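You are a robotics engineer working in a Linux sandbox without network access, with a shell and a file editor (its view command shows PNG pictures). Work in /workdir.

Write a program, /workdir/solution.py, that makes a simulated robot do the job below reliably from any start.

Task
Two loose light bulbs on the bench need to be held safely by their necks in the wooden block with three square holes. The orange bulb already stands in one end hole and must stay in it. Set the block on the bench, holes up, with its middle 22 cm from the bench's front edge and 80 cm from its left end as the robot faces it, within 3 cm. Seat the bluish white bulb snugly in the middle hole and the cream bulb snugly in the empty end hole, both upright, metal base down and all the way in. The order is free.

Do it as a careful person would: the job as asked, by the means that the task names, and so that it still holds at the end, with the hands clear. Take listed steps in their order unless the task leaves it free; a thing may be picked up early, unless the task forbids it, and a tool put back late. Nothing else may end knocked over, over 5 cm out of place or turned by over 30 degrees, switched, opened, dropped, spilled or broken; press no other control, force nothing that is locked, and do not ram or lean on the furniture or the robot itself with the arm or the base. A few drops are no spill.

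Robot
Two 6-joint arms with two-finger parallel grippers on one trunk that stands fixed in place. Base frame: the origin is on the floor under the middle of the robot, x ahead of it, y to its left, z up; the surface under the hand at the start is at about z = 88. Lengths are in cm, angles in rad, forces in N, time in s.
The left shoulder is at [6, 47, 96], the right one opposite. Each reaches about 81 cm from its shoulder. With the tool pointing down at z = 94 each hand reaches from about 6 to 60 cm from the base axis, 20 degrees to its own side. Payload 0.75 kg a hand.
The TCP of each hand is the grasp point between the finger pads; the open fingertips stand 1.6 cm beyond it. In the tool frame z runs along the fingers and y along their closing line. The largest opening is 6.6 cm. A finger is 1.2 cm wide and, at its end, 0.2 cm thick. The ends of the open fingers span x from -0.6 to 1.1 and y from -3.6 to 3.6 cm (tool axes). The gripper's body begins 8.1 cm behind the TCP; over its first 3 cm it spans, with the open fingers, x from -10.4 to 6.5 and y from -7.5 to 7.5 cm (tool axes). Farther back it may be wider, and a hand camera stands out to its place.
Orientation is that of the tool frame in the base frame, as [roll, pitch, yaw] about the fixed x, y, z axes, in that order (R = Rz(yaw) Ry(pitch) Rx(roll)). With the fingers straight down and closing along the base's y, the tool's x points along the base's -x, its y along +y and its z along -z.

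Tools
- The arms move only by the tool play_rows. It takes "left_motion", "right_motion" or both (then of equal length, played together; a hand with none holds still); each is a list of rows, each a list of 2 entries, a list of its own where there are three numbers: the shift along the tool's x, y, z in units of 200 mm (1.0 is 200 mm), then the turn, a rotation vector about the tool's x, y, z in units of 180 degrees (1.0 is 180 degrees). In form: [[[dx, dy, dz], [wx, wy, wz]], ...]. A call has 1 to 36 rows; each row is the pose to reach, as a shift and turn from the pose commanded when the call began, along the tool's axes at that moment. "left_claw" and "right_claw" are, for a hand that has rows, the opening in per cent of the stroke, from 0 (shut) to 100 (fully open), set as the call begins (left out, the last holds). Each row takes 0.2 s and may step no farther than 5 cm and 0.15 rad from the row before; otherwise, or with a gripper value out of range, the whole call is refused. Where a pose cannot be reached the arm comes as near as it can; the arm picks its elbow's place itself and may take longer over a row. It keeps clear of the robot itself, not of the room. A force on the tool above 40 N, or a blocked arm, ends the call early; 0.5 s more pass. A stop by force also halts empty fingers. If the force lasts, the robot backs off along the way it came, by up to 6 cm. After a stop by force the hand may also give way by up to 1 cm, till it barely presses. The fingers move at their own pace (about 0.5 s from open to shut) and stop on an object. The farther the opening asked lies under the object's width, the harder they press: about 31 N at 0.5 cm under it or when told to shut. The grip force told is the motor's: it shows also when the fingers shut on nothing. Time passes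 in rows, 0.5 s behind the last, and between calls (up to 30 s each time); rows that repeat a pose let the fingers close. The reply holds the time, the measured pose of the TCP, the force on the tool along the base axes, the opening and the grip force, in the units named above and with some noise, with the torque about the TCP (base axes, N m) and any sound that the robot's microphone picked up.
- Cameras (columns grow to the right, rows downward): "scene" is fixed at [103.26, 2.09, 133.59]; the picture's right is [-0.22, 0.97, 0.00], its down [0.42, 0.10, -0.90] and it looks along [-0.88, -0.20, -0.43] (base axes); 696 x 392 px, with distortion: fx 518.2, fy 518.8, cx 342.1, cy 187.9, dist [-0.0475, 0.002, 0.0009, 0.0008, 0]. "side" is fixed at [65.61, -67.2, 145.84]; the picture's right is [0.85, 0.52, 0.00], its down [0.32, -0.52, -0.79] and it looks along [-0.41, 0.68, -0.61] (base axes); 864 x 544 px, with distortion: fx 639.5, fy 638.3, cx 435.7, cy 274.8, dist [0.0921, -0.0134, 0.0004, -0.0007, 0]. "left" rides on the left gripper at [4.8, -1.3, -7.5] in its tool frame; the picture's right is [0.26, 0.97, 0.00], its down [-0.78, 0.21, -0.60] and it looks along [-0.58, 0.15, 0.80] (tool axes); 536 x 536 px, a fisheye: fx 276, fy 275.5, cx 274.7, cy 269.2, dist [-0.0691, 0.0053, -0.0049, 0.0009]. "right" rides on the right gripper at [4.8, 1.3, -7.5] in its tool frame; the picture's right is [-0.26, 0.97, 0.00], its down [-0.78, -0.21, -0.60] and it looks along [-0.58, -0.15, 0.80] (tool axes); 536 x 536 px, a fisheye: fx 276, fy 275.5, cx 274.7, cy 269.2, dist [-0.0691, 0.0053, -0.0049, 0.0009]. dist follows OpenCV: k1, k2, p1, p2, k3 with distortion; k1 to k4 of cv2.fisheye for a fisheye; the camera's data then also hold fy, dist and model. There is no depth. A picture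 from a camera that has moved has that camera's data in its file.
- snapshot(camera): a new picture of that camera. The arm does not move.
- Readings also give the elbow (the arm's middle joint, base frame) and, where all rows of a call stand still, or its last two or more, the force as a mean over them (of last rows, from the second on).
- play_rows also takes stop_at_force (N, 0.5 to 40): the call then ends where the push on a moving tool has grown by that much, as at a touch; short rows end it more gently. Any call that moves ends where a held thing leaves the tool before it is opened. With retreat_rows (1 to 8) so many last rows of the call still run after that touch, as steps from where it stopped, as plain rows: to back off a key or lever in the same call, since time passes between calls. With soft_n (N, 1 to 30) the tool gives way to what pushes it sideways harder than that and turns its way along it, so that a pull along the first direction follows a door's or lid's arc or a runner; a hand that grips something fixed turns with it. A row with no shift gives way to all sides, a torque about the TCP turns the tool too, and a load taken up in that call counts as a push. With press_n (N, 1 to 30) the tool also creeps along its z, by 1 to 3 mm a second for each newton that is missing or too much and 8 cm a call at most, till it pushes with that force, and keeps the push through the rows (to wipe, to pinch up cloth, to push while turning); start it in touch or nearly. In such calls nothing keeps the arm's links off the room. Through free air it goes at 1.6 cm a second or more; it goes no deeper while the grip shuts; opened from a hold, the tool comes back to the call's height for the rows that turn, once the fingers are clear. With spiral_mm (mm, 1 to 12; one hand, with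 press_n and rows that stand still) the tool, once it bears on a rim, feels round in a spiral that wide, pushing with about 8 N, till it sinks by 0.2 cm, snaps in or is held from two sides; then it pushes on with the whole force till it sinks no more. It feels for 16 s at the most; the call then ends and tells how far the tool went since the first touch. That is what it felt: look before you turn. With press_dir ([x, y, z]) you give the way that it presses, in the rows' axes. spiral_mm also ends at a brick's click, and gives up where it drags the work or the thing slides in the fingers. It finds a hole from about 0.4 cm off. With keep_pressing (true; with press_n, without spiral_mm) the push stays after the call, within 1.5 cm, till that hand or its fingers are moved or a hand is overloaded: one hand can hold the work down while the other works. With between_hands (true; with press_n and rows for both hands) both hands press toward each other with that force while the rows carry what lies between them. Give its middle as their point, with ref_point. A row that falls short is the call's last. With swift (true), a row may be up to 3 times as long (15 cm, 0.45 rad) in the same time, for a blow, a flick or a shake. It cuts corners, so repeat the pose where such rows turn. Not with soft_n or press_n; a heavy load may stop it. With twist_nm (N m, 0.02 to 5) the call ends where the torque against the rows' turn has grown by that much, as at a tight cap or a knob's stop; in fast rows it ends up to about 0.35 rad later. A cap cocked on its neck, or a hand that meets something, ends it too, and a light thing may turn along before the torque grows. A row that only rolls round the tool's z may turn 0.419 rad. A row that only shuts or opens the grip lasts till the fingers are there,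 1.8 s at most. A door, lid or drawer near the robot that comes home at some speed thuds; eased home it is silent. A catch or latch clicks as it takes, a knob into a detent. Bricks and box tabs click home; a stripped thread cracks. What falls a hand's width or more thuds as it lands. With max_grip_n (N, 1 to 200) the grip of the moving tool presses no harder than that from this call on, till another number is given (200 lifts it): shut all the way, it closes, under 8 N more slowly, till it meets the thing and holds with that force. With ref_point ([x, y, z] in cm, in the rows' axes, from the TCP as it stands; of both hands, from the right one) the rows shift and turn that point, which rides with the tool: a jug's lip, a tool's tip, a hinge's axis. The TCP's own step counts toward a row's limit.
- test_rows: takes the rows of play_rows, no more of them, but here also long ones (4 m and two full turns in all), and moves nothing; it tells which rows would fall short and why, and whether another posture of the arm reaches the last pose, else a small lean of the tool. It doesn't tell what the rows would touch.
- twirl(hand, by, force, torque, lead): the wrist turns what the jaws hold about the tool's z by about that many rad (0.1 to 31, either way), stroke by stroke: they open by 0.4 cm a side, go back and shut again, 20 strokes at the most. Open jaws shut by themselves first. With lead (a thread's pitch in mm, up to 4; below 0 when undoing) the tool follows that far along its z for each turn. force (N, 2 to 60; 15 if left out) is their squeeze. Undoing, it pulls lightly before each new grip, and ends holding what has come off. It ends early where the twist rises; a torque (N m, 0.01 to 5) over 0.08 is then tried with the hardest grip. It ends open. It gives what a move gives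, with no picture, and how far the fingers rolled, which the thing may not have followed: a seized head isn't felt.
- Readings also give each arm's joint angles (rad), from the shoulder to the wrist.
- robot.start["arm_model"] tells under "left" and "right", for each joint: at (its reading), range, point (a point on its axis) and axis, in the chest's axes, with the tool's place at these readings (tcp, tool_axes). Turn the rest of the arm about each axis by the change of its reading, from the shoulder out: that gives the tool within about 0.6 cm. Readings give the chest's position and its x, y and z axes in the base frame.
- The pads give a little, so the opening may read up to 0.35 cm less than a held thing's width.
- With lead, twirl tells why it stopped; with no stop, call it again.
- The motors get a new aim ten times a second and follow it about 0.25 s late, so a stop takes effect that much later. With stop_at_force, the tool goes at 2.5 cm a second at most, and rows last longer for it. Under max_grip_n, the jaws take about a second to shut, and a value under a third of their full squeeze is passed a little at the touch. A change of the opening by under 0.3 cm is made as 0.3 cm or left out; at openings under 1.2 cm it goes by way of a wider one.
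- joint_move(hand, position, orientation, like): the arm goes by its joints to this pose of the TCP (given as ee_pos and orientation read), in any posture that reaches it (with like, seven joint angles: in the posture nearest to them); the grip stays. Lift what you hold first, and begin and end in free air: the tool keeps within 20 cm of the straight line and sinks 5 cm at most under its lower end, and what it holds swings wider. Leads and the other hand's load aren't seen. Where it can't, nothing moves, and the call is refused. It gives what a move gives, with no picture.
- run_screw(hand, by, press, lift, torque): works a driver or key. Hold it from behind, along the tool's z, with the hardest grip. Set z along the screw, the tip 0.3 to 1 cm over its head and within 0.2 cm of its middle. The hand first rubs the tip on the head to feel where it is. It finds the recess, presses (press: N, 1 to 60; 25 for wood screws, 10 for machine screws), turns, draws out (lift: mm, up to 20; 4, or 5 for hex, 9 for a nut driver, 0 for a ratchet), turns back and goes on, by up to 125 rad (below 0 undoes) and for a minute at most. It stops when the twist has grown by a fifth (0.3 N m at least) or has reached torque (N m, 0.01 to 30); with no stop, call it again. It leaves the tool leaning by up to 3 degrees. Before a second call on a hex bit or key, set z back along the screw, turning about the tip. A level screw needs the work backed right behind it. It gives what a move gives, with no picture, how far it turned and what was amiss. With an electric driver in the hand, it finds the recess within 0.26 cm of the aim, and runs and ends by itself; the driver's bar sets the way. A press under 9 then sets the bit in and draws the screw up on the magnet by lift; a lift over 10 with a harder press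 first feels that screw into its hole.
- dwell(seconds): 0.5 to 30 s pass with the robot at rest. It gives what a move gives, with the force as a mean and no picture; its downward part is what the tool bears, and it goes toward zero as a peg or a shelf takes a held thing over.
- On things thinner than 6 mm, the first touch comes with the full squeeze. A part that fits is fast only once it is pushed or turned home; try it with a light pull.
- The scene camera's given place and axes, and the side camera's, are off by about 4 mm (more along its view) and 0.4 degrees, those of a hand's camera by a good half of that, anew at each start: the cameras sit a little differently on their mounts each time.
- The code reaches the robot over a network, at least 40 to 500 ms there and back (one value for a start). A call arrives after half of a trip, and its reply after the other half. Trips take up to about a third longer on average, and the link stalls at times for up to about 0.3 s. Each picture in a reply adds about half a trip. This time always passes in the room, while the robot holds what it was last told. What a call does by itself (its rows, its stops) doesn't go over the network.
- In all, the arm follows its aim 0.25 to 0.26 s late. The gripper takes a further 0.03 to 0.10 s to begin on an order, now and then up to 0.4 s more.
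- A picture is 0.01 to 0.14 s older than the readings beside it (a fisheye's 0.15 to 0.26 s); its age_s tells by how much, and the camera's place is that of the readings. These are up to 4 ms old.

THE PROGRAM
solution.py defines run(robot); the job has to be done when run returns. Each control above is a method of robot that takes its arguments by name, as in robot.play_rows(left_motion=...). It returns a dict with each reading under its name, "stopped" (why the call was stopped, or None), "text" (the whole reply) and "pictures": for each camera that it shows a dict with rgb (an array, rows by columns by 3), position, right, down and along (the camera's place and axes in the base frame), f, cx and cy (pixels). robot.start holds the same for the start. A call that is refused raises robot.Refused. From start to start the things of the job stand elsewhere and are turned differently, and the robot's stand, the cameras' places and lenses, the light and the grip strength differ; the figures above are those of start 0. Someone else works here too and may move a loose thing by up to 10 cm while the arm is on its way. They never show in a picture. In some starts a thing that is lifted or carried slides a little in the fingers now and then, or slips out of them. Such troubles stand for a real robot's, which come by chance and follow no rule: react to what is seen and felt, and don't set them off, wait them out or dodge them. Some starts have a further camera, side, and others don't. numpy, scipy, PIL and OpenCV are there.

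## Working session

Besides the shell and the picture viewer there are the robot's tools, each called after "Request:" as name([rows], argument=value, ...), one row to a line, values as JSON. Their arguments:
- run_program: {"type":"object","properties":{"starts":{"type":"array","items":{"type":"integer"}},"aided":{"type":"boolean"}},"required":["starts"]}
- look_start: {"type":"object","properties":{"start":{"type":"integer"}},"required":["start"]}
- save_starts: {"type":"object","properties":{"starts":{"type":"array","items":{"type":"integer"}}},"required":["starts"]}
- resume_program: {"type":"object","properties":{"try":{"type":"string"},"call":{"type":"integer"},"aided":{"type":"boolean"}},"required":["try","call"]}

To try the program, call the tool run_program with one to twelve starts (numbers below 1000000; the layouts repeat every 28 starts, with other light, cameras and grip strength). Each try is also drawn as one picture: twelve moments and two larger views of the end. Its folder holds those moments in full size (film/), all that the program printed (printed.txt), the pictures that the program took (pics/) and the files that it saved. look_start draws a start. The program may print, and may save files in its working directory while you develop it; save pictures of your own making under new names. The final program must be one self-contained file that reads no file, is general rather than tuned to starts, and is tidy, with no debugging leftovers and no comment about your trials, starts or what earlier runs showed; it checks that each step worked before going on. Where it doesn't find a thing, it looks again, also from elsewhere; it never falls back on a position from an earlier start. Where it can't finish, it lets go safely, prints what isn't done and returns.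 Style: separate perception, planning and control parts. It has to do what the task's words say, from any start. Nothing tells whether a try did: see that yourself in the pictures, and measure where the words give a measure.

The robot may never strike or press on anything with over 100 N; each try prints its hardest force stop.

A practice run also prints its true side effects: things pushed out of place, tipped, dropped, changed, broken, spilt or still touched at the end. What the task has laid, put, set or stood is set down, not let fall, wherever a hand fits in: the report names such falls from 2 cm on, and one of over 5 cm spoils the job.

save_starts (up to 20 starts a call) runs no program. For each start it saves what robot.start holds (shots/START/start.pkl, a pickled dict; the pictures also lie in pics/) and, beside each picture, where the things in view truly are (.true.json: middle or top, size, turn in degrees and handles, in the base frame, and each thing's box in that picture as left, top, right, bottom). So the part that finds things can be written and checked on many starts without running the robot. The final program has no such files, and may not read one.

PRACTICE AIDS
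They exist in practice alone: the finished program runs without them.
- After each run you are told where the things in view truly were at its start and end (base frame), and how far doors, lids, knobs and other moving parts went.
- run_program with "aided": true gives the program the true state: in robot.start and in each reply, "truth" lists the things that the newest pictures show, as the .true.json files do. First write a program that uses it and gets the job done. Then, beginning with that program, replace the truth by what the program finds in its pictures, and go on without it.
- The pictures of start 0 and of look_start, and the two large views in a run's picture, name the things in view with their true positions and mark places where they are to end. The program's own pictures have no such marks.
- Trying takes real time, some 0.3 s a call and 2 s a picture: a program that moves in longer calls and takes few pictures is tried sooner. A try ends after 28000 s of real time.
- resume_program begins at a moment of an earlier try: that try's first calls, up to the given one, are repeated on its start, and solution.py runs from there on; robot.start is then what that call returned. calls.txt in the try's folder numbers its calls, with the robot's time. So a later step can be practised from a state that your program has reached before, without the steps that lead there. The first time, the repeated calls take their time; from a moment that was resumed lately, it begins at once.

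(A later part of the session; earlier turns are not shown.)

```bash
cd /workdir; cat parts/a_geometry.py parts/f_control.py
```

```text
"""Seat two light bulbs in a wooden block and set the block at its place on the bench.

The parts, in order: geometry, perception, planning, control, and the job itself.
Lengths are in cm, angles in rad, and places in the robot's base frame.
"""
import heapq
import itertools
from collections import Counter
from contextlib import suppress
from dataclasses import dataclass
from functools import cache, partial

import cv2
import numpy as np
from scipy import ndimage
from scipy.spatial.transform import Rotation

# ======================================================================================
# Geometry: poses and the shapes of the things
# ======================================================================================

HANDS = ("left", "right")
UP = np.array([0.0, 0.0, 1.0])
DEG = np.pi / 180
BENCH_Z = 88.0
FULL_OPENING = 6.6
CAMERA_IN_TOOL = np.array([4.8, 0, -7.5])

# The block's frame lies under its middle, x along its length towards the orange bulb.
BLOCK_LENGTH, BLOCK_WIDTH, BLOCK_HEIGHT, PLATE = 24.0, 6.0, 2.8, 0.5
COLLAR, HOLE = 5.9, 3.1
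HOLE_OF = {"cream": -8.0, "bluish": 0.0, "orange": 8.0}
BLOCK_BALLS = np.array([[x + a, b, 1.6, 1.3] for x in HOLE_OF.values()
                        for a in (-1.8, 0, 1.8) for b in (-1.8, 0, 1.8) if a or b])

# A bulb's frame lies in the centre of its globe, z pointing away from the metal base.
GLOBE, GLOBE_HEIGHT = 2.95, 7.85
BASE_RADIUS, BASE_LENGTH, FOOT_RADIUS, FOOT_CHAMFER = 1.25, 2.66, 1.16, 0.12
PROFILE = np.array([  # height over the foot, radius
    [2.7, 1.25], [3.85, 1.48], [4.8, 1.86], [5.85, 2.37], [6.55, 2.7], [7.3, 2.92], [8.0, 3.02],
    [8.75, 2.87], [9.5, 2.61], [10.1, 2.11], [10.6, 1.5], [10.9, 0.76], [11.0, 0.0]])
BULB_BALLS = np.array([[0, 0, z, radius] for z, radius in (
    (0, GLOBE), (-2.3, 2.15), (-3.7, 1.55), (-5.2, BASE_RADIUS), (-6.65, BASE_RADIUS))])
LYING_HEIGHT, LYING_LEAN = 2.85, 78 * DEG


def unit(v):
    v = np.asarray(v, float)
    return v / np.maximum(np.linalg.norm(v, axis=-1, keepdims=True), 1e-12)


def norm(v):
    return np.linalg.norm(v, axis=-1)


def turn(rotvec):
    return Rotation.from_rotvec(rotvec).as_matrix()


def rotvec(matrix):
    return Rotation.from_matrix(matrix).as_rotvec()


def turn_onto(a, b):
    """The shortest turn that takes the direction a onto b."""
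    axis = np.cross(a, b)
    return turn(unit(axis) * np.arctan2(norm(axis), np.dot(a, b)))


def level(azimuth):
    return np.array([np.cos(azimuth), np.sin(azimuth), 0.0])


def azimuth_of(v):
    return np.arctan2(v[1], v[0])


def wrapped(angle):
    return (angle + np.pi) % (2 * np.pi) - np.pi


class Pose:
    """A place p and an orientation R, or a whole array of them."""

    def __init__(self, p, R=np.eye(3)):
        shape = np.broadcast_shapes(np.shape(p)[:-1], np.shape(R)[:-2])
        self.p = np.broadcast_to(np.asarray(p, float), shape + (3,)).copy()
        self.R = np.broadcast_to(np.asarray(R, float), shape + (3, 3)).copy()

    def __getitem__(self, index):
        return Pose(self.p[index], self.R[index])

    def __len__(self):
        return len(self.p)

    def __matmul__(self, other):
        return Pose(self.p + (self.R @ other.p[..., None])[..., 0], self.R @ other.R)

    def __sub__(self, other):
        """The shift and the rotation vector that lead from other to self."""
        return np.concatenate([self.p - other.p, rotvec(self.R @ other.R.T)])

    def __add__(self, step):
        return Pose(self.p + step[..., :3], turn(step[..., 3:]) @ self.R)

    def inverse(self):
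        return Pose(-self.R.T @ self.p, self.R.T)

    def place(self, points):
        """Points of this frame in the outer one; an array of poses gives an array of results."""
        return np.asarray(points, float) @ self.R.swapaxes(-1, -2) + self._origin()

    def local(self, points):
        return (np.asarray(points, float) - self._origin()) @ self.R

    def _origin(self):
        return self.p if self.p.ndim == 1 else self.p[..., None, :]

    def shifted(self, shift):
        return Pose(self.p + shift, self.R)

    def backed(self, distance):
        return self.shifted(-distance * self.z)

    @property
    def z(self):
        return self.R[..., 2]

    @property
    def yaw(self):
        return azimuth_of(self.R[:, 0])

    @property
    def lean(self):
        return np.arccos(np.clip(self.R[2, 2], -1, 1))


def differs(pose, other, shift, angle):
    """Whether the places lie farther apart than shift, or the z axes by more than angle."""
    return norm(pose.p - other.p) > shift or norm(pose.z - other.z) > angle


def lever(arm):
    """The matrix that turns a body's small shift and turn into those of a point so far along it."""
    return np.block([[np.eye(3), np.cross(np.eye(3), arm).T], [np.zeros((3, 3)), np.eye(3)]])


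def stacked(poses):
    return Pose([pose.p for pose in poses], [pose.R for pose in poses])


def joined(arrays):
    return Pose(np.concatenate([poses.p for poses in arrays]), np.concatenate([poses.R for poses in arrays]))


def along_path(waypoints, shift_step, turn_step):
    """An array of poses that lead through the waypoints in steps no longer than these."""
    legs = [waypoints[0][None]]
    for a, b in zip(waypoints, waypoints[1:]):
        step = b - a
        count = int(max(norm(step[:3]) / shift_step, norm(step[3:]) / turn_step)) + 1
        legs.append(a + np.outer(np.arange(1, count + 1) / count, step))
    return joined(legs)


def on_bench(x, y, yaw=0.0):
    return Pose([x, y, BENCH_Z], turn(UP * yaw))


def standing_bulb(x, y):
    return Pose([x, y, BENCH_Z + GLOBE_HEIGHT])


def lying_bulb(x, y, base_azimuth, lean=LYING_LEAN):
    axis = np.cos(lean) * UP - np.sin(lean) * level(base_azimuth)
    return Pose([x, y, BENCH_Z + LYING_HEIGHT], turn_onto(UP, axis))


def seated_bulb(block, name):
    return Pose(block.place([HOLE_OF[name], 0, PLATE + GLOBE_HEIGHT]))


def foot_of(bulb):
    return bulb.p - GLOBE_HEIGHT * bulb.z


def is_seated(things, name):
    """Whether the bulb stands upright on the floor of its hole."""
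    x, y, z = things["block"].local(foot_of(things[name])) - [HOLE_OF[name], 0, PLATE]
    return max(abs(x), abs(y)) < 0.9 and abs(z) < 0.8 and things[name].lean < 12 * DEG


def with_block_at(things, block):
    """The things after the block has gone to this pose and taken the bulbs in its holes along."""
    motion = block @ things["block"].inverse()
    return {name: block if name == "block" else motion @ pose if is_seated(things, name) else pose
            for name, pose in things.items()}


def without(things, *names):
    return {name: pose for name, pose in things.items() if name not in names}


def placed_balls(pose, balls):
    """Balls, as rows of x, y, z and radius, taken from the pose's frame to the outer one."""
    centres = pose.place(balls[:, :3])
    return np.concatenate([centres, np.broadcast_to(balls[:, 3:], centres.shape[:-1] + (1,))], -1)


def bulb_balls(bulb):
    return placed_balls(bulb, BULB_BALLS)


def balls_of(things):
    """Balls that fill all these things."""
    return np.concatenate([np.zeros((0, 4))] + [
        placed_balls(pose, BLOCK_BALLS if name == "block" else BULB_BALLS) for name, pose in things.items()])


def block_boxes():
    """The plate and the bars of the collars, each as its low and high corner."""
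    outer, inner = COLLAR / 2, HOLE / 2
    boxes = [[[-BLOCK_LENGTH / 2, -BLOCK_WIDTH / 2, 0], [BLOCK_LENGTH / 2, BLOCK_WIDTH / 2, PLATE]]]
    for x, (a, b) in itertools.product(HOLE_OF.values(), [(-outer, -inner), (inner, outer)]):
        boxes.append([[x + a, -outer, PLATE], [x + b, outer, BLOCK_HEIGHT]])
        boxes.append([[x - inner, a, PLATE], [x + inner, b, BLOCK_HEIGHT]])
    return np.array(boxes, float)


def block_edges(spacing=0.45):
    """Points on the block's sharp edges, and the edges' directions there."""
    def square(x, half_x, half_y, z):
        return [np.array([x + a * half_x, b * half_y, z])
                for a, b in ((-1, -1), (1, -1), (1, 1), (-1, 1))]

    loops = [square(0, BLOCK_LENGTH / 2, BLOCK_WIDTH / 2, z) for z in (0, PLATE)]
    lines = []
    for x in HOLE_OF.values():
        loops += [square(x, side / 2, side / 2, BLOCK_HEIGHT) for side in (COLLAR, HOLE)]
        lines += [(top - (BLOCK_HEIGHT - PLATE) * UP, top) for top in loops[-2]]
    lines += [(loop[k - 1], loop[k]) for loop in loops for k in range(4)]
    points, directions = [], []
    for a, b in lines:
        count = int(norm(b - a) / spacing)
        points += list(np.linspace(a, b, count + 1)[1:-1])
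        directions += [unit(b - a)] * (count - 1)
    return np.array(points), np.array(directions)


BLOCK_BOXES = block_boxes()
BLOCK_EDGES = block_edges()


@dataclass
class Grip:
    """A hand's hold on a thing, with the thing's pose in the tool's frame."""
    hand: str
    name: str
    in_hand: Pose


def shows_base(in_hand):
    """Whether the hand's camera sees a held bulb's base beside its globe."""
    return in_hand.z @ unit(CAMERA_IN_TOOL - in_hand.p) < np.cos(42 * DEG) and in_hand.z[0] < 0


# ======================================================================================
# Geometry: the arms
# ======================================================================================

TOOL_IN_WRIST = np.array([[0, 0, 1], [0, 1, 0], [-1, 0, 0]])


def pointing(azimuth, tilt):
    """The tool's orientation with level jaws, the fingers tilted from straight down towards an
    azimuth and the camera under them."""
    angles = np.stack(np.broadcast_arrays(azimuth, np.pi - tilt), -1)
    return Rotation.from_euler("ZY", angles.reshape(-1, 2)).as_matrix().reshape(angles.shape[:-1] + (3, 3))


def opposite_angle(a, b, c):
    """The angle of a triangle that lies opposite its side c."""
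    return np.arccos(np.clip((a ** 2 + b ** 2 - c ** 2) / (2 * a * b), -1, 1))


class Arm:
    """An arm's kinematics. A posture is the arm's azimuth, the upper arm's rise, the elbow's inner
    angle, the forearm's roll, and the wrist's pitch and roll."""

    def __init__(self, model, chest):
        points = np.array(model["point"], float)
        self.shoulder = chest.place(points[1])
        self.upper_arm, self.forearm = norm(points[3] - points[1]), norm(points[5] - points[3])
        self.hand = norm(model["tcp"] - points[5])

    def wrists(self, tools):
        """The wrist's places, from the shoulder."""
        return tools.backed(self.hand).p - self.shoulder

    def postures(self, tools):
        x, y, z = self.wrists(tools).reshape(-1, 3).T
        span = norm(np.column_stack([x, y, z]))
        azimuth, elbow = np.arctan2(y, x), opposite_angle(self.upper_arm, self.forearm, span)
        rise = np.arcsin(z / span) + opposite_angle(self.upper_arm, span, self.forearm)
        forearm = Rotation.from_euler("ZY", np.column_stack([azimuth, np.pi - rise - elbow])).as_matrix()
        m = forearm.swapaxes(1, 2) @ tools.R.reshape(-1, 3, 3) @ TOOL_IN_WRIST.T
        angles = [azimuth, rise, elbow, np.arctan2(m[:, 1, 0], -m[:, 2, 0]),
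                  np.arccos(np.clip(m[:, 0, 0], -1, 1)), np.arctan2(m[:, 0, 1], m[:, 0, 2])]
        return np.column_stack(angles).reshape(tools.p.shape[:-1] + (6,))

    def tools(self, postures):
        azimuth, rise, elbow = np.moveaxis(postures[..., :3], -1, 0)
        upper_arm, forearm = (Rotation.from_euler("ZY", np.stack([azimuth, dip], -1)).as_matrix()
                              for dip in (-rise, np.pi - rise - elbow))
        wrist = self.shoulder + self.upper_arm * upper_arm[..., 0] + self.forearm * forearm[..., 0]
        joints = Rotation.from_euler("XYX", postures[..., 3:]).as_matrix()
        return Pose(wrist, forearm @ joints @ TOOL_IN_WRIST).backed(-self.hand)

    def jacobian(self, tool):
        """How the tool shifts and turns with each joint."""
        posture = self.postures(tool)
        return np.column_stack([self.tools(posture + step) - self.tools(posture) for step in 1e-4 * np.eye(6)]) / 1e-4


# ======================================================================================
# Control
# ======================================================================================

FAST, CARRY, SLOW = 2.6, 1.6, 0.7  # cm a row
ROWS_PER_CALL, MOST_ROWS = 22, 36
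DEAD_BANDS = np.array([0.002, 0, 0.009, 0, 0, 0])
SHOULDER_BAND_PER_CM = 0.0007
MOST_LEAD = 0.08
BULB_GRIP_N, BLOCK_GRIP_N = 15, 25
GRIP_WIDTHS = {"block": (5.5, 6.35), **dict.fromkeys(HOLE_OF, (4.9, 6.0))}


class Trouble(Exception):
    """A step can't go on as planned."""


class Servo:
    """An arm's commands. A soft joint trails its command, so the command keeps its lead, and jumps
    over the friction's dead band wherever the joint is to turn back."""

    def __init__(self, arm, tool):
        self.arm = arm
        self.restart(tool)

    def restart(self, tool):
        self.commanded, self.rising = tool, np.full(6, 0.5)

    def rows(self, tool, poses):
        """The rows that take the tool through the poses, and end with a row at rest."""
        poses = joined([tool[None], poses])
        postures = self.arm.postures(poses)
        rising = [self.rising]
        for step in wrapped(np.diff(postures, axis=0)):
            rising.append(np.where(np.abs(step) > 0.001, step > 0, rising[-1]))
        bands = DEAD_BANDS + np.outer(norm(self.arm.wrists(poses)[:, :2]), SHOULDER_BAND_PER_CM * np.eye(6)[1])
        lead = np.clip(wrapped(self.arm.postures(self.commanded) - postures[0]), -MOST_LEAD, MOST_LEAD)
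        commands = self.arm.tools(postures + lead + rising * bands - rising[0] * bands[0])
        commands = along_path([self.commanded, *commands[1:], commands[-1]], 4.5, 0.14)[1:MOST_ROWS + 1]
        steps = self.commanded.inverse() @ commands
        self.commanded, self.rising = commands[-1], rising[-1]
        return np.stack([steps.p / 20, rotvec(steps.R) / np.pi], 1).tolist()


class Machine:
    """The robot's calls, in terms of the tool's poses as the motors read them."""

    def __init__(self, robot):
        self.robot = robot
        self.readings = start = dict(robot.start)
        chest = Pose(start["chest position"], np.transpose(start["chest axes"]))
        self.arms = {hand: Arm(start["arm_model"][hand], chest) for hand in HANDS}
        self.servos = {hand: Servo(arm, self.tool(hand)) for hand, arm in self.arms.items()}
        self.fixed_cameras = [camera for camera in start["pictures"] if camera not in HANDS]
        self.mount_errors = {hand: mount_error_of(start["pictures"][hand], self.tool(hand)) for hand in HANDS}

    def tool(self, hand):
        orientation = Rotation.from_euler("xyz", self.readings[f"{hand}_orientation"])
        return Pose(self.readings[f"{hand}_ee_pos"], orientation.as_matrix())

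    def opening(self, hand):
        return self.readings[f"{hand}_opening"]

    def view(self, camera, reply=None):
        picture = (reply or self.robot.snapshot(camera=camera))["pictures"][camera]
        if camera in HANDS:
            return View(picture, self.tool(camera), self.opening(camera), self.mount_errors[camera])
        return View(picture)

    def play(self, hand, poses, **options):
        rows = self.servos[hand].rows(self.tool(hand), poses)
        try:
            self.readings.update(self.robot.play_rows(**{f"{hand}_motion": rows}, **options))
            stopped = self.readings["stopped"]
        except self.robot.Refused as refusal:
            stopped = str(refusal)
        if stopped:
            self.servos[hand].restart(self.tool(hand))
            raise Trouble(f"a move was stopped ({stopped})")

    def follow(self, hand, waypoints, speed, corrections=1):
        """Move through the waypoints. The soft joints rest a little off, which corrections make up for."""
        poses = along_path([self.tool(hand), *waypoints], speed, 0.05 + 0.025 * speed)[1:]
        opening = self.opening(hand)
        for part in np.array_split(np.arange(len(poses)), 1 + len(poses) // ROWS_PER_CALL):
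            self.play(hand, poses[part])
            if self.opening(hand) < opening - 1:
                raise Trouble("the held thing slipped out")
        for _ in range(corrections):
            miss = waypoints[-1] - self.tool(hand)
            if norm(miss[:3]) > 0.1 or norm(miss[3:]) > 0.8 * DEG:
                self.follow(hand, waypoints[-1:], speed, 0)

    def set_jaws(self, hand, percent, force):
        self.play(hand, stacked([self.tool(hand)] * 5), max_grip_n=force, **{f"{hand}_claw": percent})
```

```bash
cd /workdir; cat parts/b_vision.py
```

```text
# ======================================================================================
# Perception: pictures
# ======================================================================================

FISHEYE_FIELD = 1.05
CHANNEL_WEIGHTS = np.array([1.0, 1.5, 2.5], np.float32)
FINGER_HULL = np.array([  # x, y beyond the pad, z in the tool's frame
    [-0.6, -0.1, 2.0], [0.9, -0.1, 2.0], [-0.6, 0.5, 2.0], [0.9, 0.5, 2.0],
    [-2.4, 0.1, -5.5], [3.2, 0.1, -5.5], [-2.4, 2.9, -4.5], [3.2, 2.9, -4.5]])
FINGER_SILHOUETTES = np.array([  # of the open finger nearer to the camera, and of the other
    [[-0.94, 3.48, -3.0], [-0.46, 3.48, 2.25], [0.67, 3.48, 2.2], [2.46, 3.48, -3.0]],
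    [[-1.42, -3.48, -3.0], [-0.36, -3.48, 2.04], [0.7, -3.48, 2.04], [2.25, -3.48, -3.0]]])


class View:
    """A picture with its camera. Its channels are brightness, warmth (red less blue) and
    greenness, all relative to the bench top, which takes out the light and the colour cast."""

    def __init__(self, picture, tool=None, opening=FULL_OPENING, mount_error=np.zeros(3)):
        axes = np.column_stack([picture[key] for key in ("right", "down", "along")])
        self.told = Pose(picture["position"], Rotation.from_matrix(axes).as_matrix())
        if tool is not None:
            self.told = self.told.shifted(tool.R @ mount_error)
        self.pose = self.told
        self.tool = tool
        self.focal = np.array([picture["f"], picture.get("fy", picture["f"])], float)
        self.centre = np.array([picture["cx"], picture["cy"]], float)
        self.dist = np.array(picture.get("dist", np.zeros(5)), float)
        self.fisheye = picture.get("model") == "fisheye"
        self.rgb = np.asarray(picture["rgb"], np.float32)
        self.free = self._free_pixels(self.rgb.shape[:2], opening)
        self.balance_on(level_grid((24, 64), (-60, 90), 0.7, BENCH_Z))

    def balance_on(self, bench):
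        """Work out the channels, given points of which a good part lie on the bench top."""
        red, green, blue = cv2.split(self.rgb / self._bench_colour(bench.reshape(-1, 3)))
        self.image = cv2.merge([(red + green + blue) / 3, red - blue, green - (red + blue) / 2])
        slope = ndimage.gaussian_filter1d(cv2.blur(self.image, (1, 5))[::5], 1.0, axis=1, order=1)
        self.grain = np.percentile(norm(slope * CHANNEL_WEIGHTS)[self.free[::5] > 0], 35) + 0.0005

    def lens(self, points):
        """Pixels of points that are given in the camera's frame; far off where out of sight."""
        x, y, z = np.moveaxis(points, -1, 0)
        radius = np.maximum(np.hypot(x, y), 1e-9)
        angle = np.arctan2(radius, z)
        if self.fisheye:
            scale = angle * np.polyval([*self.dist[3::-1], 1], angle ** 2) / radius
            flat = np.stack([x * scale, y * scale], -1)
        else:
            k1, k2, p1, p2, k3 = self.dist
            a, b = x / np.maximum(z, 1e-6), y / np.maximum(z, 1e-6)
            r2 = a * a + b * b
            scale = np.polyval([k3, k2, k1, 1], np.minimum(r2, 4))
            flat = np.stack([a * scale + 2 * p1 * a * b + p2 * (r2 + 2 * a * a),
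                             b * scale + 2 * p2 * a * b + p1 * (r2 + 2 * b * b)], -1)
        in_front = angle < (1.5 if self.fisheye else 1.0)
        return np.where(in_front[..., None], flat * self.focal + self.centre, -1e4)

    def project(self, points):
        return self.lens(self.pose.local(points))

    def sees(self, pixels):
        return sample(self.free, pixels) > 0.99

    def true_tool(self):
        """Where the tool truly is, going by the camera's fitted pose."""
        return self.pose @ self.told.inverse() @ self.tool

    def _free_pixels(self, shape, opening):
        """1 where the picture shows the room, 0 on its border and on the fingers."""
        free = np.zeros(shape, np.float32)
        free[2:-2, 2:-2] = 1
        if self.fisheye:
            rim = self.lens(np.array([np.sin(FISHEYE_FIELD), 0, np.cos(FISHEYE_FIELD)]))
            rows, columns = np.indices(shape)
            free *= np.hypot(columns - self.centre[0], rows - self.centre[1]) < rim[0] - self.centre[0]
        if self.tool is not None:
            a, b = np.triu_indices(len(FINGER_HULL), 1)
            wires = np.linspace(FINGER_HULL[a], FINGER_HULL[b], 12).reshape(-1, 3)
            for side in (-1, 1):
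                pixels = self.project(self.tool.place((wires + [0, opening / 2, 0]) * [1, side, 1]))
                cv2.fillConvexPoly(free, cv2.convexHull(pixels[pixels[:, 0] > -1e3].astype(np.int32)), 0)
        return free

    def _bench_colour(self, points):
        """The colour of the brighter and greyer of these points."""
        pixels = self.project(points)
        pixels = pixels[self.sees(pixels)]
        if len(pixels) < 20:
            return np.full(3, 175, np.float32)
        colours = sample(self.rgb, pixels)
        greyness = colours.sum(1) * (1 - 2.5 * np.ptp(colours, axis=1) / (colours.max(1) + 1))
        return np.median(colours[greyness >= np.percentile(greyness, 55)], axis=0) + 1


def sample(image, pixels):
    """The image's values at any array of pixel positions; 0 outside the image."""
    pixels = np.asarray(pixels, np.float32)
    flat = pixels.reshape(-1, 2)
    padded = np.pad(flat, ((0, 512 - len(flat) % 512), (0, 0))).reshape(-1, 512, 2)
    values = cv2.remap(image, padded, None, cv2.INTER_LINEAR)
    return values.reshape(-1, *image.shape[2:])[:len(flat)].reshape(pixels.shape[:-1] + image.shape[2:])


def level_grid(x_span, y_span, step, z):
    x, y = np.meshgrid(np.arange(*x_span, step), np.arange(*y_span, step), indexing="ij")
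    return np.stack([x, y, np.full(x.shape, z)], -1)


def woodiness(colours):
    """From 0 for the bench and the white bulbs to 1 for wood, lit or shaded."""
    return np.clip((colours[..., 1] / (colours[..., 0] + 0.03) - 0.2) / 0.25, 0, 1)


# ======================================================================================
# Perception: outlines of the things, and fitting them to a picture's edges
# ======================================================================================

ANY_EDGE, WOOD_EDGE, BRIGHT_EDGE, DARK_LINE = range(4)
NEAR_REACH = 5  # pixels


@dataclass
class Outline:
    """Points on a thing's visible edges, the directions along and across each edge, and what each
    looks like. The direction across points to the wooden or brighter side."""
    points: np.ndarray
    along: np.ndarray
    across: np.ndarray
    kinds: np.ndarray

    def __getitem__(self, chosen):
        return Outline(*(column[chosen] for column in vars(self).values()))

    def __add__(self, other):
        return Outline(*map(np.concatenate, zip(vars(self).values(), vars(other).values())))


def hit_block(block, eye, rays):
    """How far each ray runs till it meets the block; infinite where it misses."""
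    start, heading = block.local(eye), rays @ block.R + 1e-12
    planes = (BLOCK_BOXES[None] - start) / heading[:, None, None]
    enter, leave = planes.min(2).max(2), planes.max(2).min(2)
    return np.where((enter < leave) & (enter > 0), enter, np.inf).min(1)


def hit_balls(balls, eye, rays):
    """How far each ray runs till it meets one of the balls; infinite where it misses."""
    offsets = balls[:, :3] - eye
    along = rays @ offsets.T
    depth = balls[:, 3] ** 2 - (norm(offsets) ** 2 - along ** 2)
    reached = np.where((depth > 0) & (along > 0), along - np.sqrt(np.abs(depth)), np.inf)
    return reached.min(1, initial=np.inf)


def block_outline(block, eye):
    """The block's silhouette, and the rims of the collars' bright tops."""
    points = block.place(BLOCK_EDGES[0])
    distance = norm(points - eye)
    along = BLOCK_EDGES[1] @ block.R.T
    across = unit(np.cross(points - eye, along))
    wood, top, met = [], [], []
    for side in (1, -1):
        rays = unit(points + side * 0.08 * across - eye)
        reach = hit_block(block, eye, rays)
        wood.append(np.isfinite(reach))
        reach = np.where(wood[-1], reach, 1e3)
        top.append(np.abs(block.local(eye + rays * reach[:, None])[:, 2] - BLOCK_HEIGHT) < 1e-3)
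        met.append(reach - distance)
    silhouette = wood[0] != wood[1]
    visible = (np.abs(np.minimum(*met)) < 0.45) & (silhouette | (top[0] != top[1]))
    sign = np.where(np.where(silhouette, wood[0], top[0]), 1.0, -1.0)
    return Outline(points, along, across * sign[:, None], np.where(silhouette, WOOD_EDGE, BRIGHT_EDGE))[visible]


def bulb_outline(bulb, eye):
    """A bulb's silhouette and the dark ring above its base."""
    here = bulb.local(eye)
    range_, height = max(np.hypot(*here[:2]), 1e-6), here[2] + GLOBE_HEIGHT
    facing = azimuth_of(here)

    def on_wall(heights, radii, angles):
        out = np.column_stack([np.cos(facing + angles), np.sin(facing + angles), 0 * angles])
        return out * np.c_[radii] + np.outer(heights - GLOBE_HEIGHT, UP), out

    to_eye = unit(here)
    angles = np.linspace(0, 2 * np.pi, 48, endpoint=False)
    out = np.column_stack([np.cos(angles), np.sin(angles), 0 * angles]) @ turn_onto(UP, to_eye).T
    upper = PROFILE[PROFILE[:, 0] > 5]
    skin = on_wall(*np.repeat(upper, 60, 0).T, np.tile(np.linspace(-np.pi, np.pi, 60), len(upper)))[0]
    flat = (skin - here) / np.maximum((here - skin) @ to_eye, 0.1)[:, None]
    nearness = np.exp(400 * (flat @ out.T - (flat @ out.T).max(0)) * norm(here) / 10)
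    globe = nearness.T @ skin / nearness.sum(0)[:, None]
    on_globe = globe[:, 2] > -1.6
    globe = globe[on_globe]
    parts = [(globe, out[on_globe])]

    heights = np.r_[np.linspace(0.5, BASE_LENGTH - 0.3, 7), np.linspace(BASE_LENGTH + 0.4, 6.2, 12)]
    on_neck = heights > BASE_LENGTH
    radii = np.where(on_neck, np.interp(heights, *PROFILE.T), BASE_RADIUS)
    slopes = on_neck * (np.interp(heights + 0.1, *PROFILE.T) - np.interp(heights - 0.1, *PROFILE.T)) / 0.2
    cosine = (radii + slopes * (height - heights)) / range_
    grazed = np.abs(cosine) < 1
    for side in (1, -1):
        wall, out = on_wall(heights[grazed], radii[grazed], side * np.arccos(cosine[grazed]))
        parts.append((wall, out - np.outer(slopes[grazed], UP)))

    arc = np.linspace(-1.1, 1.1, 10)
    for level_, radius, angles in ((FOOT_CHAMFER, FOOT_RADIUS, arc + np.pi * (height < 0)),
                                   (BASE_LENGTH, BASE_RADIUS, arc)):
        rim, out = on_wall(np.full(10, level_), np.full(10, radius), angles)
        parts.append((rim, np.cross(rim - here, np.cross(UP, out))))

    points, across = (np.concatenate(column) for column in zip(*parts))
    index = np.arange(len(points))
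    kinds = np.where(index >= len(points) - 10, DARK_LINE, ANY_EDGE)
    balls, rays = bulb_balls(Pose([0, 0, 0])), unit(points - here)
    globe_reach = hit_balls(balls[:1] - [0, 0, 0, 0.1], here, rays)
    hidden = np.where(index < len(globe), np.isfinite(hit_balls(balls[1:], here, rays)),
                      np.where(kinds == DARK_LINE, globe_reach < norm(points - here), np.isfinite(globe_reach)))
    along = unit(np.cross(rays, across))
    return Outline(bulb.place(points), along @ bulb.R.T, unit(across) @ bulb.R.T, kinds)[~hidden]


def polygon_outline(frame, corners, normal, counts):
    """Edges from corner to corner in a plane, brighter on the left as seen against its normal."""
    sides = list(zip(corners, corners[1:], counts))
    points = np.concatenate([np.linspace(a, b, count + 2)[1:-1] for a, b, count in sides])
    along = np.concatenate([np.tile(unit(b - a), (count, 1)) for a, b, count in sides])
    return Outline(frame.place(points), along @ frame.R.T, np.cross(normal, along) @ frame.R.T,
                   np.full(len(points), BRIGHT_EDGE))


def front_outline(front, _eye):
    """A stretch of the bench top's front edge; the frame's x points onto the bench."""
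    return polygon_outline(front, np.array([[0, 35, 0], [0, -35, 0]]), UP, [90])


def corner_outline(corner, _eye):
    """The bench top's left end and front edge, near the corner between them."""
    return polygon_outline(corner, np.array([[22, 0, 0], [0, 0, 0], [0, -22, 0]]), UP, [45, 45])


def fingers_outline(tool, eye):
    """The dark, open fingers as the camera on their hand sees them."""
    side = [1, np.sign(tool.local(eye)[1]), 1]
    near, far = (polygon_outline(tool, corners * side, [0, -1, 0], [12, 6, 12]) for corners in FINGER_SILHOUETTES)
    return near + far


OUTLINE_OF = {"block": block_outline, "front": front_outline, "corner": corner_outline,
              "fingers": fingers_outline, **dict.fromkeys(HOLE_OF, bulb_outline)}


def visible_outline(view, name, things):
    """The part of a thing's outline that neither the fingers nor the other things hide."""
    eye = view.pose.p
    outline = OUTLINE_OF[name](things[name], eye)
    outline = outline[view.sees(view.project(outline.points))]
    rays, distance = unit(outline.points - eye), norm(outline.points - eye)
    clear = np.ones(len(rays), bool)
    for other, pose in things.items():
        if other == "block" != name:
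            clear &= hit_block(pose, eye, rays) > distance - 0.1
        elif other in HOLE_OF and other != name:
            clear &= hit_balls(bulb_balls(pose) + [0, 0, 0, 0.2], eye, rays) > distance
    return outline[clear]


def pixel_normals(view, outline):
    """The outline's pixels, and the unit normals of its edges in the picture."""
    pixels = view.project(outline.points)
    normals = unit(view.project(outline.points + 0.01 * outline.along) - pixels)[:, ::-1] * [1, -1]
    side = np.sum(normals * (view.project(outline.points + 0.01 * outline.across) - pixels), 1)
    return pixels, normals * np.where(side < 0, -1, 1)[:, None]


def find_edges(view, pixels, normals, kinds, reach):
    """For each outline point: how far along its normal the picture's edge lies, and how clear it is."""
    offsets = np.arange(-reach - 4, reach + 5, dtype=float)
    lines = pixels[:, None] + offsets[:, None] * normals[:, None]
    sideways = (normals[:, ::-1] * [1, -1])[:, None]
    band = np.array([sample(view.image, lines + k * sideways) for k in (-2, -1, 0, 1, 2)])
    profile = band.mean(0)
    slope = ndimage.gaussian_filter1d(profile, 1.0, axis=1, order=1)
    side_slope = ndimage.gaussian_filter1d((band[3:].sum(0) - band[:2].sum(0)) / 6, 1.0, axis=1)
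    parallel = norm(side_slope * CHANNEL_WEIGHTS) < 0.45 * norm(slope * CHANNEL_WEIGHTS) + view.grain
    trough = ndimage.gaussian_filter1d(profile[..., 0], 1.2, axis=1, order=2)
    wood_gain = ndimage.gaussian_filter1d(woodiness(profile), 2.0, axis=1, order=1)
    strength = np.choose(kinds[:, None], [
        (norm(slope * CHANNEL_WEIGHTS) - view.grain) / (3.5 * view.grain),
        (slope[..., 1] - 0.5 * slope[..., 0]) * (wood_gain > 0.04) / 0.04,
        slope[..., 0] / 0.025,
        trough / 0.012])
    before, peak, after = strength[:, 3:-5], strength[:, 4:-4], strength[:, 5:-3]
    usable = ndimage.minimum_filter1d(view.sees(lines), 5, axis=1) & (parallel | (kinds[:, None] == DARK_LINE))
    is_edge = (peak >= before) & (peak > after) & (peak > 0.3) & usable[:, 4:-4]
    clearness = np.where(is_edge, peak / (1 + np.abs(peak)), 0)
    misfit = offsets[4:-4] / reach
    if reach > NEAR_REACH:
        misfit = (offsets[4:-4] - normals @ common_shift(clearness, normals, reach)[:, None]) / (2 + reach / 4)
    best = np.argmax(clearness * np.exp(-0.5 * misfit ** 2), 1)
    before, peak, after, clearness = (a[np.arange(len(best)), best] for a in (before, peak, after, clearness))
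    fraction = 0.5 * (after - before) / np.maximum(2 * peak - before - after, 1e-6)
    return best - reach + fraction * (clearness > 0), clearness


def common_shift(clearness, normals, reach):
    """The shift of a whole outline in the picture that brings the most points near clear edges."""
    votes = ndimage.grey_dilation(clearness, structure=-(np.arange(-5, 6)[None] / (2 + reach / 6)) ** 2)
    shifts = level_grid((-reach, reach), (-reach, reach), max(1, reach / 14), 0)[..., :2].reshape(-1, 2)
    shifts = shifts[norm(shifts) < reach]
    tally = np.take_along_axis(votes, np.rint(normals @ shifts.T).astype(int) + reach, 1).sum(0)
    return shifts[np.argmax(tally * (1 - 0.25 * (norm(shifts) / reach) ** 2))]


def edge_terms(view, name, things, reach):
    """What the picture's edges ask of a thing: its outline's points, how each point's pixel moves
    across its edge with the point, and each edge's offset and clearness."""
    outline = visible_outline(view, name, things)
    if not len(outline.points):
        return np.zeros((0, 3)), np.zeros((0, 3)), np.zeros(0), np.zeros(0)
    pixels, normals = pixel_normals(view, outline)
    offsets, clearness = find_edges(view, pixels, normals, outline.kinds, reach)
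    moved = view.project(outline.points[:, None] + 0.01 * np.eye(3)) - pixels[:, None]
    return outline.points, np.sum(moved * normals[:, None], 2) / 0.01, offsets, clearness


def edge_equations(view, things, names, reach):
    """Linear equations for the shifts and turns of the named things, and of the "camera" if named,
    that bring the outlines onto the edges: their rows, right sides and weights."""
    poses = {**things, "camera": view.pose}
    equations = []
    for name in (name for name in names if name != "camera"):
        points, gradient, offsets, clearness = edge_terms(view, name, things, reach)
        rows = np.zeros((len(points), len(names), 6))
        for moved, sign in ((name, 1), ("camera", -1)):
            if moved in names:
                rows[:, names.index(moved)] = sign * np.hstack([gradient, np.cross(points - poses[moved].p, gradient)])
        equations.append((rows.reshape(len(points), 6 * len(names)), offsets, clearness / (1.2 + 0.3 * reach) ** 2))
    return [np.concatenate(column) for column in zip(*equations)]


def fit(view, things, spreads, reaches, shared=0):
    """Move the things named in spreads, and the "camera" if named, till the outlines lie on the
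    picture's edges. Each is held back by its own spread in shift and turn, and by a covariance that
    they share. Returns the fitted things; the view's pose is changed in place."""
    names = list(spreads)
    priors = {**things, "camera": view.pose}
    poses = dict(priors)
    stiffness = np.linalg.inv(np.diag(np.concatenate(list(spreads.values())) ** 2) + shared)
    for reach in reaches:
        rows, offsets, weights = edge_equations(view, without(poses, "camera"), names, reach)
        drift = np.concatenate([poses[name] - priors[name] for name in names])
        step = np.zeros(len(drift))
        for tolerance in (reach, reach * 0.5, reach * 0.35, reach * 0.35):
            weighted = rows.T * weights / (1 + ((offsets - rows @ step) / tolerance) ** 2)
            step = np.linalg.solve(weighted @ rows + stiffness, weighted @ offsets - stiffness @ drift)
        for name, change in zip(names, step.reshape(-1, 6)):
            poses[name] = poses[name] + change
        view.pose = poses["camera"]
    return without(poses, "camera")


def on_edges(view, name, things):
    """The points of a thing's visible outline, and whether each lies on an edge."""
    points, gradient, offsets, clearness = edge_terms(view, name, things, NEAR_REACH)
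    return points, (np.abs(offsets) < 0.9 + 0.07 * norm(gradient)) & (clearness > 0)


def support(view, name, things):
    """The share of a thing's visible outline that lies on edges, and the number of its points."""
    points, supported = on_edges(view, name, things)
    return supported.sum() / max(len(points), 1), len(points)


def supported_stem(view, name, things):
    """How many points of a bulb's neck and base lie on edges."""
    points, supported = on_edges(view, name, things)
    return np.sum(supported & (norm(points - things[name].p) > GLOBE + 0.5))


def spread(shift, height, lean, yaw):
    return np.array([shift, shift, height, lean, lean, yaw])


def mount_error_of(picture, tool):
    """How far a hand's camera sits from its told place, in the tool's frame, going by the open fingers."""
    view = View(picture)
    seen = fit(view, {"fingers": tool}, {"fingers": spread(0.25, 0.25, 1e-4, 1e-4)}, (16, 12, 8, 5, 3, 3))
    return -tool.local(seen["fingers"].p) if support(view, "fingers", seen)[0] > 0.7 else np.zeros(3)
```

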